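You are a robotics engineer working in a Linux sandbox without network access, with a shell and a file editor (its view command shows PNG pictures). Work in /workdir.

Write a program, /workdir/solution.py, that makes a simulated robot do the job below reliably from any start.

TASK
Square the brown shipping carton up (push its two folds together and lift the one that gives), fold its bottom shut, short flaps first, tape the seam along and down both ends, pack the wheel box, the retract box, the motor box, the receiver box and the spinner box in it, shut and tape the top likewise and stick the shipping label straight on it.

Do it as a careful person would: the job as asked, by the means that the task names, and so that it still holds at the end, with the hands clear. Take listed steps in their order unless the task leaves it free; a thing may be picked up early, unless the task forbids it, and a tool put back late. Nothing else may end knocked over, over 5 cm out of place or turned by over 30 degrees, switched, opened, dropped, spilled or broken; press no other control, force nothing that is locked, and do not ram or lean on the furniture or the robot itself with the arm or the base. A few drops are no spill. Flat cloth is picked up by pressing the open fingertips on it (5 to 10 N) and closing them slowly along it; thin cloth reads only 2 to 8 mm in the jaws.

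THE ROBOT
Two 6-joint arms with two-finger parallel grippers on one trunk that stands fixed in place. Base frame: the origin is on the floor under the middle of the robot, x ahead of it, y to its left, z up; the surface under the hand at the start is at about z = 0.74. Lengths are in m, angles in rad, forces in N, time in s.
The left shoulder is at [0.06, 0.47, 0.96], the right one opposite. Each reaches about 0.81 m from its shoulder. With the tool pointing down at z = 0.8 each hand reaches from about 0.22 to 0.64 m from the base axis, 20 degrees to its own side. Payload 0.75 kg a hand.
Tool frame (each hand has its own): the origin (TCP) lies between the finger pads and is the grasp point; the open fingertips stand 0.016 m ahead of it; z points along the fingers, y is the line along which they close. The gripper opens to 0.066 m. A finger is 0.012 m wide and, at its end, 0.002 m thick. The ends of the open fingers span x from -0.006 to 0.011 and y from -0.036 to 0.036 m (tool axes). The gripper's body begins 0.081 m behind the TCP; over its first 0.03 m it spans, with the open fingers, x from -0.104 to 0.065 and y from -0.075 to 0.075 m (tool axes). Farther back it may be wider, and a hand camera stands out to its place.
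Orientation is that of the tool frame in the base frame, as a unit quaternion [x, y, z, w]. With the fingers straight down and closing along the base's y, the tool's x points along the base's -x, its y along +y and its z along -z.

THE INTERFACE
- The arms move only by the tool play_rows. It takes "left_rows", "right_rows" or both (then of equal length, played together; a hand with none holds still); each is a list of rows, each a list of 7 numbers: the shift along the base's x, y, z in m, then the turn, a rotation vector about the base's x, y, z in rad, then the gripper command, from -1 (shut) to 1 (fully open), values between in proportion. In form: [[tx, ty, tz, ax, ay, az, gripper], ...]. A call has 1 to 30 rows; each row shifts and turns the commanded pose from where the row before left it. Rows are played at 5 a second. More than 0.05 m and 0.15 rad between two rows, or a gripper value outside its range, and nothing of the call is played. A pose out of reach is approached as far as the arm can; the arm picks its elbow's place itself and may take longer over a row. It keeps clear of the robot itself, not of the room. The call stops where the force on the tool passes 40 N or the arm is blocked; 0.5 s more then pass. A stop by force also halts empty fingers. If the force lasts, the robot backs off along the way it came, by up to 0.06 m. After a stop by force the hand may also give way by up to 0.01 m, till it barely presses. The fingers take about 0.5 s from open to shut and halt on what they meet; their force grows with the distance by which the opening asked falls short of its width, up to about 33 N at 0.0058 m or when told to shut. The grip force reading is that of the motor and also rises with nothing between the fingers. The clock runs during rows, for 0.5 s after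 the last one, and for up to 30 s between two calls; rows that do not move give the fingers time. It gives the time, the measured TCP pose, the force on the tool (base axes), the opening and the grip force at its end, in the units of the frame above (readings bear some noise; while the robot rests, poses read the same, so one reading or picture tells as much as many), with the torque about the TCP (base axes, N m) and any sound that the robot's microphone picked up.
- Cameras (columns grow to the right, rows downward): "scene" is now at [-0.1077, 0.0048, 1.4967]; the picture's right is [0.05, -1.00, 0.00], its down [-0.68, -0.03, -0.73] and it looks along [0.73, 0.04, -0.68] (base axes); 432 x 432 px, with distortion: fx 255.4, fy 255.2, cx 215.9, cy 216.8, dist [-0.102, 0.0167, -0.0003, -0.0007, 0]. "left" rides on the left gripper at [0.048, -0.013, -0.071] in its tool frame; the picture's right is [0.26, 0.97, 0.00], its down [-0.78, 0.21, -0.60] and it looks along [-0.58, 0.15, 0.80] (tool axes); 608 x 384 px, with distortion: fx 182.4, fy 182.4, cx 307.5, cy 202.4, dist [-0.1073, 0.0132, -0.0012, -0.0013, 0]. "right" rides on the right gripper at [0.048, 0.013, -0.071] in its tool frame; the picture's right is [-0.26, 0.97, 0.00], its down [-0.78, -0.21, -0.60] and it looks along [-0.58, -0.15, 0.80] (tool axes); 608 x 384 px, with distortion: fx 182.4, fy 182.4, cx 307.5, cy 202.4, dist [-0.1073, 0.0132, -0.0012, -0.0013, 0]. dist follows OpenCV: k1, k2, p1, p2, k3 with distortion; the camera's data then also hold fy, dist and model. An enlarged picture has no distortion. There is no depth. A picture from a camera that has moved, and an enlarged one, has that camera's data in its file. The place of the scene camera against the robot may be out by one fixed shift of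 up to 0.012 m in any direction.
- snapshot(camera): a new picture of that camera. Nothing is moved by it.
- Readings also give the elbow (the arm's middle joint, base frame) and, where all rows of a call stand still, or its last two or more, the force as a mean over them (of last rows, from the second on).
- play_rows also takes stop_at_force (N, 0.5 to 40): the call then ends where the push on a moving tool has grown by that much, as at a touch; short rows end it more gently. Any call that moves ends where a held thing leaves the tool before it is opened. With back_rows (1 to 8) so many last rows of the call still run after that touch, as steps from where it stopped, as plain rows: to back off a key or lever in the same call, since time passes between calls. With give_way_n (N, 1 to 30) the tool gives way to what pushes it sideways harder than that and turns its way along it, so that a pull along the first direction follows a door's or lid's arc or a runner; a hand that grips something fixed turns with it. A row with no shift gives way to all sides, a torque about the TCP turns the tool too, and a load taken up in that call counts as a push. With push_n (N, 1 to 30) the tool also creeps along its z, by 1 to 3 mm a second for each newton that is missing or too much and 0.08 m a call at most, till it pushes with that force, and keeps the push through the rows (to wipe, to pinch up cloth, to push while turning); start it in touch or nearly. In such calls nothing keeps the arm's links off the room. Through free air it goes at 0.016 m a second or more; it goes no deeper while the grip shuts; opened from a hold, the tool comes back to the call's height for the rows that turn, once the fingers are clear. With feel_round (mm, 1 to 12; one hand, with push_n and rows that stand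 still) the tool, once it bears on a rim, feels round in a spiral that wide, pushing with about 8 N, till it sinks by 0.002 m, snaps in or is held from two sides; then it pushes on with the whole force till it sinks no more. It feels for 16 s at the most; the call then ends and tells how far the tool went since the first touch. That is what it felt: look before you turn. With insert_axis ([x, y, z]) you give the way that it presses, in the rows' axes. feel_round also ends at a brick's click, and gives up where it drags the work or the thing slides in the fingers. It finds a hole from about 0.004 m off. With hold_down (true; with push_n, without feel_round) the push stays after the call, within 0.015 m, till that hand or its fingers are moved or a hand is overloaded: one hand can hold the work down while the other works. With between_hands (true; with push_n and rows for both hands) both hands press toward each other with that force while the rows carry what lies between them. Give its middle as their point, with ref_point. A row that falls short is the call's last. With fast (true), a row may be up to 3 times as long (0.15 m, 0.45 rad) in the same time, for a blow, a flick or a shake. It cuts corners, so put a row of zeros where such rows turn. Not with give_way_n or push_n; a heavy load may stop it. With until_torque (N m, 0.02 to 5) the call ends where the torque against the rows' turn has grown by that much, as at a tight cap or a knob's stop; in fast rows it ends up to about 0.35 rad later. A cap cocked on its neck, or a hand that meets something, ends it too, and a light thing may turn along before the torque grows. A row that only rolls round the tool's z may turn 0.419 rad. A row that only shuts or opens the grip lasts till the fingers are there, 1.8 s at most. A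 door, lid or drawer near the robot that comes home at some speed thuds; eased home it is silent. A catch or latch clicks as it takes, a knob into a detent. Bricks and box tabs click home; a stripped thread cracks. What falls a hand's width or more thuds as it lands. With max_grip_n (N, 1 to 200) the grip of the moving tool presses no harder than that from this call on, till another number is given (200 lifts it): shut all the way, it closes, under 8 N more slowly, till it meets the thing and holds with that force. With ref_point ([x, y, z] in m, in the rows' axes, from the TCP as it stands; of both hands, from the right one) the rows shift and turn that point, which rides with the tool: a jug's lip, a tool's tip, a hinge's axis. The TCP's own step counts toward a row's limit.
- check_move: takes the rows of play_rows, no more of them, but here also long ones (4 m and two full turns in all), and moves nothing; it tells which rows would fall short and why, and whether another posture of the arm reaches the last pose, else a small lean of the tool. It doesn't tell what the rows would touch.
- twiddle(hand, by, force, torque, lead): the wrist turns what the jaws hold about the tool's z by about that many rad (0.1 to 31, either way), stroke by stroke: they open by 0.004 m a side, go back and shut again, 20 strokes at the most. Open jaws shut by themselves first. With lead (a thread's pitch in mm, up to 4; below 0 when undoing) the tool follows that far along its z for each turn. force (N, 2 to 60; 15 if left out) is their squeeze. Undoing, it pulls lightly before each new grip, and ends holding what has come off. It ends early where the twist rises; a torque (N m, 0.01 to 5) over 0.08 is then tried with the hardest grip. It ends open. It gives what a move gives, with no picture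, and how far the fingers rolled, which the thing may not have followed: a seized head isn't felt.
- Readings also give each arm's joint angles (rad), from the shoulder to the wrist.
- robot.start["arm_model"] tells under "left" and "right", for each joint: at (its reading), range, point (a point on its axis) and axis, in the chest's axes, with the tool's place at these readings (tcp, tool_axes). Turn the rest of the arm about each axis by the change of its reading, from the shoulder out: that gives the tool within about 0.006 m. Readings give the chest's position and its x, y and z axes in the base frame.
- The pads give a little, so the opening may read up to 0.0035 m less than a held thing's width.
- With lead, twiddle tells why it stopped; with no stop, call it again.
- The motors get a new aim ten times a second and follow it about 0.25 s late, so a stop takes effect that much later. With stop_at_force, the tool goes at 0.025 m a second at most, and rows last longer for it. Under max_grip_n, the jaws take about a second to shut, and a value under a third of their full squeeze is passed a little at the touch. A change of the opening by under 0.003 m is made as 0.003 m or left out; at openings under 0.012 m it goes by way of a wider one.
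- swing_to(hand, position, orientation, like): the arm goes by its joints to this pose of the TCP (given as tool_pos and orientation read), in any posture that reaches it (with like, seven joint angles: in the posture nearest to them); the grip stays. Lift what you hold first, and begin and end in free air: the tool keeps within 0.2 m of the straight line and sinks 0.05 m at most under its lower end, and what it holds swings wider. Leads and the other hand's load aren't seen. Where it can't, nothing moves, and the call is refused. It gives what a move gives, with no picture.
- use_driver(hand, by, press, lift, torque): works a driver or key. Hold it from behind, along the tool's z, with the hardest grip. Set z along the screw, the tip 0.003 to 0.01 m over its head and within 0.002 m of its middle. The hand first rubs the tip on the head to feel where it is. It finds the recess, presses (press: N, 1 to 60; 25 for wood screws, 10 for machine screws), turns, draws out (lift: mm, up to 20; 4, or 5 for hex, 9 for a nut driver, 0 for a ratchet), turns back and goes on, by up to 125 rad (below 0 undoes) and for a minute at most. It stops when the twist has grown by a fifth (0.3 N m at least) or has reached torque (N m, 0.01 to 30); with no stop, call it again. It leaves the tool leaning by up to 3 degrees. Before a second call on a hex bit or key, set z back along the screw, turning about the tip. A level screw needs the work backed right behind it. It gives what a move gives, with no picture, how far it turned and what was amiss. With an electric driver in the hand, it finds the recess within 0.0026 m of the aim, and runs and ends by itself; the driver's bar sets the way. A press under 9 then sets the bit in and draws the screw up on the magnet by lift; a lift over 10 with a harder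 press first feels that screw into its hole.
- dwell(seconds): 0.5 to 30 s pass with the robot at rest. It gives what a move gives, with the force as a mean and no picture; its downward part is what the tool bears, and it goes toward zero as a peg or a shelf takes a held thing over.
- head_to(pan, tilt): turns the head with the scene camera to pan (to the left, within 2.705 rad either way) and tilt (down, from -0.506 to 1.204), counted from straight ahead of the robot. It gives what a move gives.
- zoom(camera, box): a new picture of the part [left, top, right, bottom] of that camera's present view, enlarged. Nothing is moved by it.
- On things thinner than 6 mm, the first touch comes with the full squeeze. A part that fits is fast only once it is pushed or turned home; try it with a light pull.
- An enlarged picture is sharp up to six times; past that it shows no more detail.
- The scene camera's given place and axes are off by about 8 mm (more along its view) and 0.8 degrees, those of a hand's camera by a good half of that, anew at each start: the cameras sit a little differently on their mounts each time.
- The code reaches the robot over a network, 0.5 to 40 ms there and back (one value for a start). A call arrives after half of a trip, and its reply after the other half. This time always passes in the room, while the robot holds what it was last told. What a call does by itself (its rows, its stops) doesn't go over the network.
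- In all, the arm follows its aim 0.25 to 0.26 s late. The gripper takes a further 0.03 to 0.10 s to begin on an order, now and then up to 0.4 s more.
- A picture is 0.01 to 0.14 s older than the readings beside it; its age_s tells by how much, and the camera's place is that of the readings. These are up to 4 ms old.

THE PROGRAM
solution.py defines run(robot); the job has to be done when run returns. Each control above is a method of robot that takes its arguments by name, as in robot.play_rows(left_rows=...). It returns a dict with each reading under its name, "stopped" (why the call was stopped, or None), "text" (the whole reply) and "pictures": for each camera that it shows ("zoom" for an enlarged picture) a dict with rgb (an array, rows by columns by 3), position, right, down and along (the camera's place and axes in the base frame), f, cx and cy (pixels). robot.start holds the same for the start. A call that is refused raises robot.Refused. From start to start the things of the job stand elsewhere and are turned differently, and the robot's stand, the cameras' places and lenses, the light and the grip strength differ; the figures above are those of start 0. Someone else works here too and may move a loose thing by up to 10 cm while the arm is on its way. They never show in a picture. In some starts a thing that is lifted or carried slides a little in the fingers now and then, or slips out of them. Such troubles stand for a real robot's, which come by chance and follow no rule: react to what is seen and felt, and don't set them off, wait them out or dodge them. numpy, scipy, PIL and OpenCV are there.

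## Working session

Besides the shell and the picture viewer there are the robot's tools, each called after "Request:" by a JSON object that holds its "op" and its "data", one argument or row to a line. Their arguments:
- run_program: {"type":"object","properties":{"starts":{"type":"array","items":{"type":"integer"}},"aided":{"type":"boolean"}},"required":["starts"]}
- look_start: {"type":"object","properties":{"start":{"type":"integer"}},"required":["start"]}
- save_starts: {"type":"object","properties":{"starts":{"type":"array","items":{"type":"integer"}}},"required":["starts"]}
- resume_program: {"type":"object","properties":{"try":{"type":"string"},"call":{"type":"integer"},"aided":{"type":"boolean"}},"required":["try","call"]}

Start 0 reads:
clock: 0.0
left_tool_pos: [0.3909, 0.1443, 0.9769]
left_orientation: [0.002, 1.0, 0.005, -0.005]
left_contact_force: [0.4, -0.3, 0.0]
left_wrist_torque: [0.04, -0.02, 0.0]
left_finger_gap: 0.066
left_grip_force: 0.0
left_joint angles: [0.778, 0.393, 0.0, 1.306, 0.0, 1.461, 0.773]
left_elbow: [0.181, 0.3511, 1.214]
right_tool_pos: [0.3919, -0.2199, 1.0142]
right_orientation: [-0.002, 1.0, -0.005, -0.007]
right_contact_force: [0.4, 1.3, 0.6]
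right_wrist_torque: [0.0, -0.02, 0.0]
right_finger_gap: 0.066
right_grip_force: 0.0
right_joint angles: [0.646, 0.209, 0.0, 1.454, 0.0, 1.497, 0.642]
right_elbow: [0.1561, -0.3968, 1.2409]
chest position: [0.0, 0.0, 0.9599]
chest axes: [[1.0, 0.0, 0.0], [0.0, 1.0, 0.0], [0.0, 0.0, 1.0]]
head pan, tilt: [0.049, 0.749]
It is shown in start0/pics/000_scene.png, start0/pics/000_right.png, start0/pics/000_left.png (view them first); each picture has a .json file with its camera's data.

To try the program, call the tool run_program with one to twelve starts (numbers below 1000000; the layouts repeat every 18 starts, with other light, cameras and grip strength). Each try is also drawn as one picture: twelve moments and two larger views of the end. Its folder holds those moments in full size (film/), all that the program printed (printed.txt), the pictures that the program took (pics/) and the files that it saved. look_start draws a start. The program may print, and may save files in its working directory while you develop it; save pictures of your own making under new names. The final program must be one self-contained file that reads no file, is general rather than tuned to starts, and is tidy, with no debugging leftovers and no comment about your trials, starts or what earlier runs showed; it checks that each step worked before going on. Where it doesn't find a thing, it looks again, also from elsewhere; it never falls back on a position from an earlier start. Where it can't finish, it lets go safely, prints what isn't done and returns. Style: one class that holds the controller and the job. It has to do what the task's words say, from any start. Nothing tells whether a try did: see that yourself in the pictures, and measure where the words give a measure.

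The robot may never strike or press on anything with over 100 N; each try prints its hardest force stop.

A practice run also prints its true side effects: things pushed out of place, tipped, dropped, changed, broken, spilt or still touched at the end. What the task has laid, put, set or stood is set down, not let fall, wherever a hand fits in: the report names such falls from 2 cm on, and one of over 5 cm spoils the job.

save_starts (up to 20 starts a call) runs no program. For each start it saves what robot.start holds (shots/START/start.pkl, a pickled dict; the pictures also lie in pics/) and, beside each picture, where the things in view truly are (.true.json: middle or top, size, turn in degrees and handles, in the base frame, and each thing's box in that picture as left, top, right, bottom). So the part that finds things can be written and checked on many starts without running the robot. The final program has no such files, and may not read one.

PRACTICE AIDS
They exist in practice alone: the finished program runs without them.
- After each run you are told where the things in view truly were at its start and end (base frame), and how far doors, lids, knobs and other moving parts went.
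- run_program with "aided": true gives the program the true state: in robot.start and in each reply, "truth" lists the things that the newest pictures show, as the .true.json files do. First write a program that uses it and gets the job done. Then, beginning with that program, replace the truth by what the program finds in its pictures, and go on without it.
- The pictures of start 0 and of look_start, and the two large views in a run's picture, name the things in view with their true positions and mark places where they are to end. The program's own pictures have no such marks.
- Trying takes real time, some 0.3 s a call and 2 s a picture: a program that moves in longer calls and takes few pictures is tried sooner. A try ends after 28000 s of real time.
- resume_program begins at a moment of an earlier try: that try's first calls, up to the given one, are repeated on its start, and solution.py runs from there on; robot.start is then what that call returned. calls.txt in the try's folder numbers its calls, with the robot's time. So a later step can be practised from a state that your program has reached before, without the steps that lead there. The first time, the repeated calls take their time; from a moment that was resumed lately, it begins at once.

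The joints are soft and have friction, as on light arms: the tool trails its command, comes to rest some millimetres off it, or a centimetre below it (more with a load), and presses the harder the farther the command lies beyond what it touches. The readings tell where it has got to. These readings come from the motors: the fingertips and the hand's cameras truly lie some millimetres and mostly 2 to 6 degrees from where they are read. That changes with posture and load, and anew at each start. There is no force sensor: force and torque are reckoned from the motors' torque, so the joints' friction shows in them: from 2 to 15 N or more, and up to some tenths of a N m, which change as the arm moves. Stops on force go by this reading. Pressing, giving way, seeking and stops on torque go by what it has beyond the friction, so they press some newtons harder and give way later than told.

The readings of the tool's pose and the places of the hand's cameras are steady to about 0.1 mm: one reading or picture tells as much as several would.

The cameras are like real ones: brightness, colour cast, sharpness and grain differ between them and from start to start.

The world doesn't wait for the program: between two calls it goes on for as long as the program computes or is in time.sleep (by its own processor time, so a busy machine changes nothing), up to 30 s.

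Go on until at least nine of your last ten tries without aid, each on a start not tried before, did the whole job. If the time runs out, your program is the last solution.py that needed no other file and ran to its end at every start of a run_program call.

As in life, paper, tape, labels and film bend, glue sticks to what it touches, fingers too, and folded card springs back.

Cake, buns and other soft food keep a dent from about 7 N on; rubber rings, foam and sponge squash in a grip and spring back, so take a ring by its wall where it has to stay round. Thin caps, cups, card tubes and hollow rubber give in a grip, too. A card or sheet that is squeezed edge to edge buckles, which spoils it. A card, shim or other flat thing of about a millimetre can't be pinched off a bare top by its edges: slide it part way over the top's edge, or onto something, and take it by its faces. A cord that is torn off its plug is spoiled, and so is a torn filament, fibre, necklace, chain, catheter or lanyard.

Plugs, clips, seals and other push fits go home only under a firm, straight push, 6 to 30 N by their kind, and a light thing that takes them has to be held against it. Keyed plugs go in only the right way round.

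```bash
cd /workdir; ls -laR . | head -50; nproc; free -g; python3 -V; python3 -c "import cv2, numpy, scipy; print(cv2.__version__, numpy.__version__, scipy.__version__)"
```

```text
.:
total 16
drwxr-xr-x  4 agent agent 4096 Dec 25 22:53 .
drwxr-xr-x 22 root  root  4096 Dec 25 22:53 ..
drwxr-xr-x  2 agent agent 4096 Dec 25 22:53 pics
drwxr-xr-x  3 agent agent 4096 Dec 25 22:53 start0

./pics:
total 8
drwxr-xr-x 2 agent agent 4096 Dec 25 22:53 .
drwxr-xr-x 4 agent agent 4096 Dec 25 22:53 ..

./start0:
total 12
drwxr-xr-x 3 agent agent 4096 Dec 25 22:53 .
drwxr-xr-x 4 agent agent 4096 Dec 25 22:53 ..
drwxr-xr-x 2 agent agent 4096 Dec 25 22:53 pics

./start0/pics:
total 896
drwxr-xr-x 2 agent agent   4096 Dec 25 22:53 .
drwxr-xr-x 3 agent agent   4096 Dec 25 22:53 ..
-rw-r--r-- 1 agent agent    278 Jan  1  1970 000_left.json
-rw-r--r-- 1 agent agent 283147 Jan  1  1970 000_left.png
-rw-r--r-- 1 agent agent    281 Jan  1  1970 000_right.json
-rw-r--r-- 1 agent agent 346722 Jan  1  1970 000_right.png
-rw-r--r-- 1 agent agent    277 Jan  1  1970 000_scene.json
-rw-r--r-- 1 agent agent 262018 Jan  1  1970 000_scene.png
2
               total        used        free      shared  buff/cache   available
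Mem:               3           0           3           0           0           3
Swap:              0           0           0
Python 3.13.15
4.12.0 2.3.5 1.16.1
```

View /workdir/start0/pics/000_scene.png

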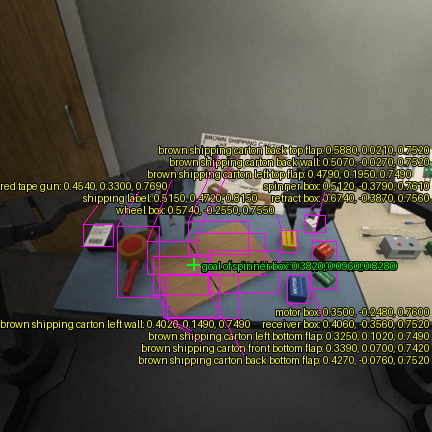

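View /workdir/start0/pics/000_right.png

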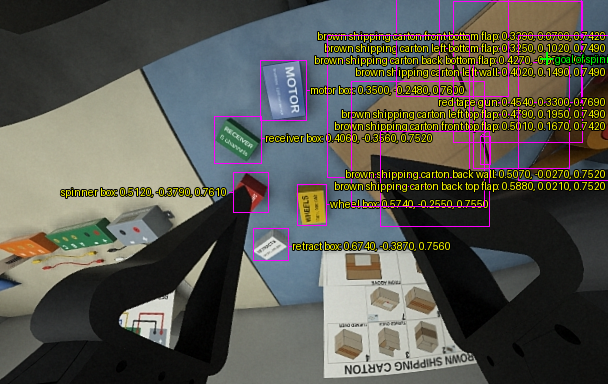

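View /workdir/start0/pics/000_left.png

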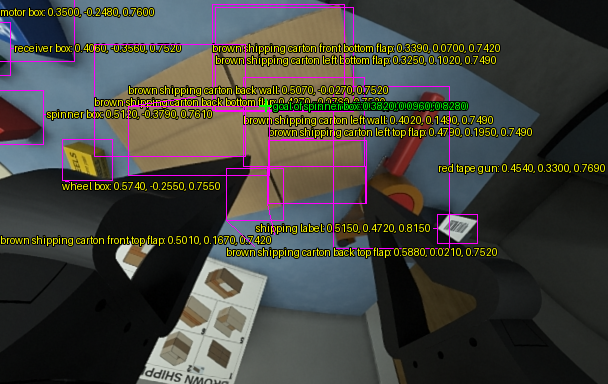

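Request:
{"op": "save_starts", "data": {
  "starts": [0,1,2,3,4,5,6,7,8,9,10,11,12,13,14,15,16,17]
}}

```text
shots/0: start.pkl, pics/000_scene.true.json, pics/000_right.true.json, pics/000_left.true.json
shots/1: start.pkl, pics/000_scene.true.json, pics/000_right.true.json, pics/000_left.true.json
shots/2: start.pkl, pics/000_scene.true.json, pics/000_right.true.json, pics/000_left.true.json
shots/3: start.pkl, pics/000_scene.true.json, pics/000_right.true.json, pics/000_left.true.json
shots/4: start.pkl, pics/000_scene.true.json, pics/000_right.true.json, pics/000_left.true.json
shots/5: start.pkl, pics/000_scene.true.json, pics/000_right.true.json, pics/000_left.true.json
shots/6: start.pkl, pics/000_scene.true.json, pics/000_right.true.json, pics/000_left.true.json
shots/7: start.pkl, pics/000_scene.true.json, pics/000_right.true.json, pics/000_left.true.json
shots/8: start.pkl, pics/000_scene.true.json, pics/000_right.true.json, pics/000_left.true.json
shots/9: start.pkl, pics/000_scene.true.json, pics/000_right.true.json, pics/000_left.true.json
shots/10: start.pkl, pics/000_scene.true.json, pics/000_right.true.json, pics/000_left.true.json
shots/11: start.pkl, pics/000_scene.true.json, pics/000_right.true.json, pics/000_left.true.json
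shots/12: start.pkl, pics/000_scene.true.json, pics/000_right.true.json, pics/000_left.true.json
shots/13: start.pkl, pics/000_scene.true.json, pics/000_right.true.json, pics/000_left.true.json
shots/14: start.pkl, pics/000_scene.true.json, pics/000_right.true.json, pics/000_left.true.json
shots/15: start.pkl, pics/000_scene.true.json, pics/000_right.true.json, pics/000_left.true.json
shots/16: start.pkl, pics/000_scene.true.json, pics/000_right.true.json, pics/000_left.true.json
shots/17: start.pkl, pics/000_scene.true.json, pics/000_right.true.json, pics/000_left.true.json
```

```bash
cd /workdir; cat start0/pics/*.json; ls -R shots | head -30
```

```text
{"position": [0.3432, 0.1311, 1.0478], "right": [-0.2529, 0.9674, 0.0128], "down": [0.7829, 0.1968, 0.5902], "along": [0.5684, 0.1593, -0.8072], "f": 182.4, "cx": 307.5, "cy": 202.4, "fy": 182.4, "dist": [-0.1073, 0.0132, -0.0012, -0.0013, 0], "model": "radial", "age_s": 0.034}{"position": [0.3457, -0.2068, 1.0854], "right": [0.2526, 0.9675, -0.0138], "down": [0.7843, -0.1964, 0.5884], "along": [0.5666, -0.1594, -0.8084], "f": 182.4, "cx": 307.5, "cy": 202.4, "fy": 182.4, "dist": [-0.1073, 0.0132, -0.0012, -0.0013, 0], "model": "radial", "age_s": 0.022}{"position": [-0.1077, 0.0048, 1.4967], "right": [0.0484, -0.9988, 0.0], "down": [-0.6804, -0.033, -0.7321], "along": [0.7313, 0.0355, -0.6812], "f": 255.4, "cx": 215.9, "cy": 216.8, "fy": 255.2, "dist": [-0.102, 0.0167, -0.0003, -0.0007, 0], "model": "radial", "age_s": 0.033}shots:
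0
1
10
11
12
13
14
15
16
17
2
3
4
5
6
7
8
9

shots/0:
pics
start.pkl

shots/0/pics:
000_left.json
000_left.png
000_left.true.json
000_right.json
000_right.png
```

```bash
cd /workdir; cat shots/0/pics/000_scene.true.json | python3 -m json.tool --compact | head -c 9000; echo; python3 -c "
import pickle
d=pickle.load(open('shots/0/start.pkl','rb'))
for k,v in d.items():
    if k=='pictures':
        for c,p in v.items(): print(c,{kk:(vv if kk!='rgb' else vv.shape) for kk,vv in p.items()})
    else: print(k,':',v)
"
```

```text
{"time_s":0.0,"things":[{"name":"wheel box","centre":[0.574,-0.255,0.755],"size":[0.085,0.054,0.03],"yaw":174.0,"tilt":0,"foot_top_z":[0.74,0.77],"box":[281,230,297,252]},{"name":"brown shipping carton inside","top":[0.382,0.096,0.828],"size":[0.228,0.158],"yaw":-59.0},{"name":"retract box","centre":[0.674,-0.387,0.756],"size":[0.08,0.048,0.032],"yaw":120.0,"tilt":0,"foot_top_z":[0.74,0.772],"box":[304,215,325,232]},{"name":"motor box","centre":[0.35,-0.248,0.76],"size":[0.075,0.054,0.04],"yaw":-6.0,"tilt":0,"foot_top_z":[0.74,0.78],"box":[287,275,308,303]},{"name":"receiver box","centre":[0.406,-0.356,0.752],"size":[0.066,0.044,0.024],"yaw":38.0,"tilt":0,"foot_top_z":[0.74,0.764],"box":[311,266,336,289]},{"name":"spinner box","centre":[0.512,-0.379,0.761],"size":[0.056,0.054,0.042],"yaw":-54.0,"tilt":0,"foot_top_z":[0.74,0.782],"box":[312,241,336,263]},{"name":"shipping label","centre":[0.515,0.472,0.815],"size":[0.076,0.114,0.0],"yaw":-88.0,"tilt":0,"foot_top_z":[0.814,0.816],"box":[83,224,113,246]},{"name":"brown shipping carton left wall","centre":[0.402,0.149,0.749],"moves":"turns","axis":[-0.86,-0.51,0.0],"pivot":[0.446,0.076,0.75],"now":2.0,"shut_open":[90.0,0.0],"box":[153,256,208,295]},{"name":"brown shipping carton left bottom flap","centre":[0.325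,0.102,0.749],"handles":[[0.309,0.061,0.75]],"moves":"turns","axis":[0.51,-0.86,0.03],"pivot":[0.362,0.125,0.749],"now":0.0,"shut_open":[90.0,0.0],"box":[163,274,219,317]},{"name":"brown shipping carton left top flap","centre":[0.479,0.195,0.749],"handles":[[0.509,0.212,0.749]],"moves":"turns","axis":[-0.51,0.86,-0.03],"pivot":[0.442,0.173,0.749],"now":0.0,"shut_open":[90.0,0.0],"box":[147,241,196,274]},{"name":"brown shipping carton front bottom flap","centre":[0.339,0.07,0.742],"handles":[[0.29,0.086,0.742]],"moves":"turns","axis":[-0.51,0.86,0.0],"pivot":[0.376,0.092,0.742],"now":0.0,"shut_open":[90.0,0.0],"box":[167,275,238,318]},{"name":"brown shipping carton front top flap","centre":[0.501,0.167,0.742],"handles":[[0.53,0.184,0.742]],"moves":"turns","axis":[0.51,-0.86,0.0],"pivot":[0.463,0.144,0.742],"now":0.0,"shut_open":[90.0,0.0]},{"name":"red tape gun","centre":[0.454,0.33,0.769],"size":[0.307,0.125,0.058],"yaw":0.0,"tilt":0,"foot_top_z":[0.74,0.798],"handles":[[0.36,0.313,0.769]],"box":[117,226,159,297]},{"name":"brown shipping carton back bottom flap","centre":[0.427,-0.076,0.752],"handles":[[0.417,-0.127,0.752]],"moves":"turns","axis":[0.51,-0.86,0.0],"pivot":[0.464,-0.053,0.752],"now":0.0,"shut_open":[90.0,0.0],"box":[209,250,278,293]},{"name":"brown shipping carton back wall","centre":[0.507,-0.027,0.752],"moves":"turns","axis":[-0.86,-0.51,0.0],"pivot":[0.569,-0.13,0.75],"now":178.0,"shut_open":[90.0,0.0],"box":[196,233,265,275]},{"name":"brown shipping carton back top flap","centre":[0.588,0.021,0.752],"handles":[[0.617,0.038,0.752]],"moves":"turns","axis":[-0.51,0.86,0.0],"pivot":[0.551,-0.001,0.752],"now":0.0,"shut_open":[90.0,0.0],"box":[188,221,248,254]}]}

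stopped : None
text : clock: 0.0
left_tool_pos: [0.3909, 0.1443, 0.9769]
left_orientation: [0.002, 1.0, 0.005, -0.005]
left_contact_force: [0.4, -0.3, 0.0]
left_wrist_torque: [0.04, -0.02, 0.0]
left_finger_gap: 0.066
left_grip_force: 0.0
left_joint angles: [0.778, 0.393, 0.0, 1.306, 0.0, 1.461, 0.773]
left_elbow: [0.181, 0.3511, 1.214]
right_tool_pos: [0.3919, -0.2199, 1.0142]
right_orientation: [-0.002, 1.0, -0.005, -0.007]
right_contact_force: [0.4, 1.3, 0.6]
right_wrist_torque: [0.0, -0.02, 0.0]
right_finger_gap: 0.066
right_grip_force: 0.0
right_joint angles: [0.646, 0.209, 0.0, 1.454, 0.0, 1.497, 0.642]
right_elbow: [0.1561, -0.3968, 1.2409]
chest position: [0.0, 0.0, 0.9599]
chest axes: [[1.0, 0.0, 0.0], [0.0, 1.0, 0.0], [0.0, 0.0, 1.0]]
head pan, tilt: [0.049, 0.749]
clock : 0.0
left_tool_pos : [0.3909, 0.1443, 0.9769]
left_orientation : [0.002, 1.0, 0.005, -0.005]
left_contact_force : [0.4, -0.3, 0.0]
left_wrist_torque : [0.04, -0.02, 0.0]
left_finger_gap : 0.066
left_grip_force : 0.0
left_joint angles : [0.778, 0.393, 0.0, 1.306, 0.0, 1.461, 0.773]
left_elbow : [0.181, 0.3511, 1.214]
right_tool_pos : [0.3919, -0.2199, 1.0142]
right_orientation : [-0.002, 1.0, -0.005, -0.007]
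right_contact_force : [0.4, 1.3, 0.6]
right_wrist_torque : [0.0, -0.02, 0.0]
right_finger_gap : 0.066
right_grip_force : 0.0
right_joint angles : [0.646, 0.209, 0.0, 1.454, 0.0, 1.497, 0.642]
right_elbow : [0.1561, -0.3968, 1.2409]
chest position : [0.0, 0.0, 0.9599]
chest axes : [[1.0, 0.0, 0.0], [0.0, 1.0, 0.0], [0.0, 0.0, 1.0]]
head pan, tilt : [0.049, 0.749]
scene {'position': array([-0.1077,  0.0048,  1.4967]), 'right': array([ 0.0484, -0.9988,  0.    ]), 'down': array([-0.6804, -0.033 , -0.7321]), 'along': array([ 0.7313,  0.0355, -0.6812]), 'f': 255.4, 'cx': 215.9, 'cy': 216.8, 'fy': 255.2, 'dist': array([-0.102 ,  0.0167, -0.0003, -0.0007,  0.    ]), 'model': 'radial', 'age_s': 0.033, 'rgb': (432, 432, 3)}
right {'position': array([ 0.3457, -0.2068,  1.0854]), 'right': array([ 0.2526,  0.9675, -0.0138]), 'down': array([ 0.7843, -0.1964,  0.5884]), 'along': array([ 0.5666, -0.1594, -0.8084]), 'f': 182.4, 'cx': 307.5, 'cy': 202.4, 'fy': 182.4, 'dist': array([-0.1073,  0.0132, -0.0012, -0.0013,  0.    ]), 'model': 'radial', 'age_s': 0.022, 'rgb': (384, 608, 3)}
left {'position': array([0.3432, 0.1311, 1.0478]), 'right': array([-0.2529,  0.9674,  0.0128]), 'down': array([0.7829, 0.1968, 0.5902]), 'along': array([ 0.5684,  0.1593, -0.8072]), 'f': 182.4, 'cx': 307.5, 'cy': 202.4, 'fy': 182.4, 'dist': array([-0.1073,  0.0132, -0.0012, -0.0013,  0.    ]), 'model': 'radial', 'age_s': 0.034, 'rgb': (384, 608, 3)}
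arm_model : {'left': {'at': [0.77754, 0.39235, 0.0, 1.30481, 0.00052, 1.46014, 0.77336], 'range': [[-3.05433, 3.05433], [-1.81514, 1.22173], [0.0, 0.0], [0.03491, 3.10669], [-3.05433, 3.05433], [-1.8326, 2.19911], [-3.05433, 3.05433]], 'point': [[0.06, 0.47, -0.048], [0.06, 0.47, 0.0], [0.06, 0.47, 0.0], [0.181, 0.3509, 0.2544], [0.3223, 0.2117, 0.2292], [0.393, 0.1421, 0.2166], [0.3918, 0.1432, 0.1119]], 'axis': [[0.0, 0.0, -1.0], [0.7016, 0.7126, 0.0], [0.0, 0.0, 0.0], [0.7016, 0.7126, 0.0], [-0.7069, 0.696, 0.1261], [0.7015, 0.7126, -0.0005], [0.0115, -0.0107, 0.9999]], 'slides': [False, False, False, False, False, False, False], 'tcp': [0.3908, 0.1442, 0.0169], 'tool_axes': [[-0.9999, 0.0034, 0.0108], [0.0035, 0.9999, 0.0107], [-0.0107, 0.0107, -0.9999]]}, 'right': {'at': [0.64595, 0.20874, 0.0, 1.45334, -0.00017, 1.49679, 0.64228], 'range': [[-3.05433, 3.05433], [-1.81514, 1.22173], [0.0, 0.0], [0.03491, 3.10669], [-3.05433, 3.05433], [-1.8326, 2.19911], [-3.05433, 3.05433]], 'point': [[0.06, -0.47, -0.048], [0.06, -0.47, 0.0], [0.06, -0.47, 0.0], [0.1562, -0.3975, 0.2811], [0.3152, -0.2776, 0.2629], [0.3947, -0.2176, 0.2538], [0.3933, -0.2188, 0.149]], 'axis': [[0.0, 0.0, 1.0], [-0.602, 0.7985, 0.0], [0.0, 0.0, 0.0], [-0.602, 0.7985, 0.0], [0.7951, 0.5995, -0.0913], [-0.602, 0.7985, -0.0001], [-0.0139, -0.0106, -0.9998]], 'slides': [False, False, False, False, False, False, False], 'tcp': [0.392, -0.2198, 0.0541], 'tool_axes': [[-0.9999, -0.0029, 0.0131], [-0.0031, 0.9999, -0.0105], [-0.0131, -0.0106, -0.9999]]}}
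```

```bash
cd /workdir; mkdir -p view; python3 -c "
from PIL import Image
ims=[Image.open(f'shots/{i}/pics/000_scene.png').crop((30,100,400,360)).resize((555,390),Image.LANCZOS) for i in range(18)]
for k in range(2):
    W=Image.new('RGB',(555*3,390*3))
    for i in range(9): W.paste(ims[k*9+i],((i%3)*555,(i//3)*390))
    W.save(f'view/starts{k}.png')
"
```

```text
(no output)
```

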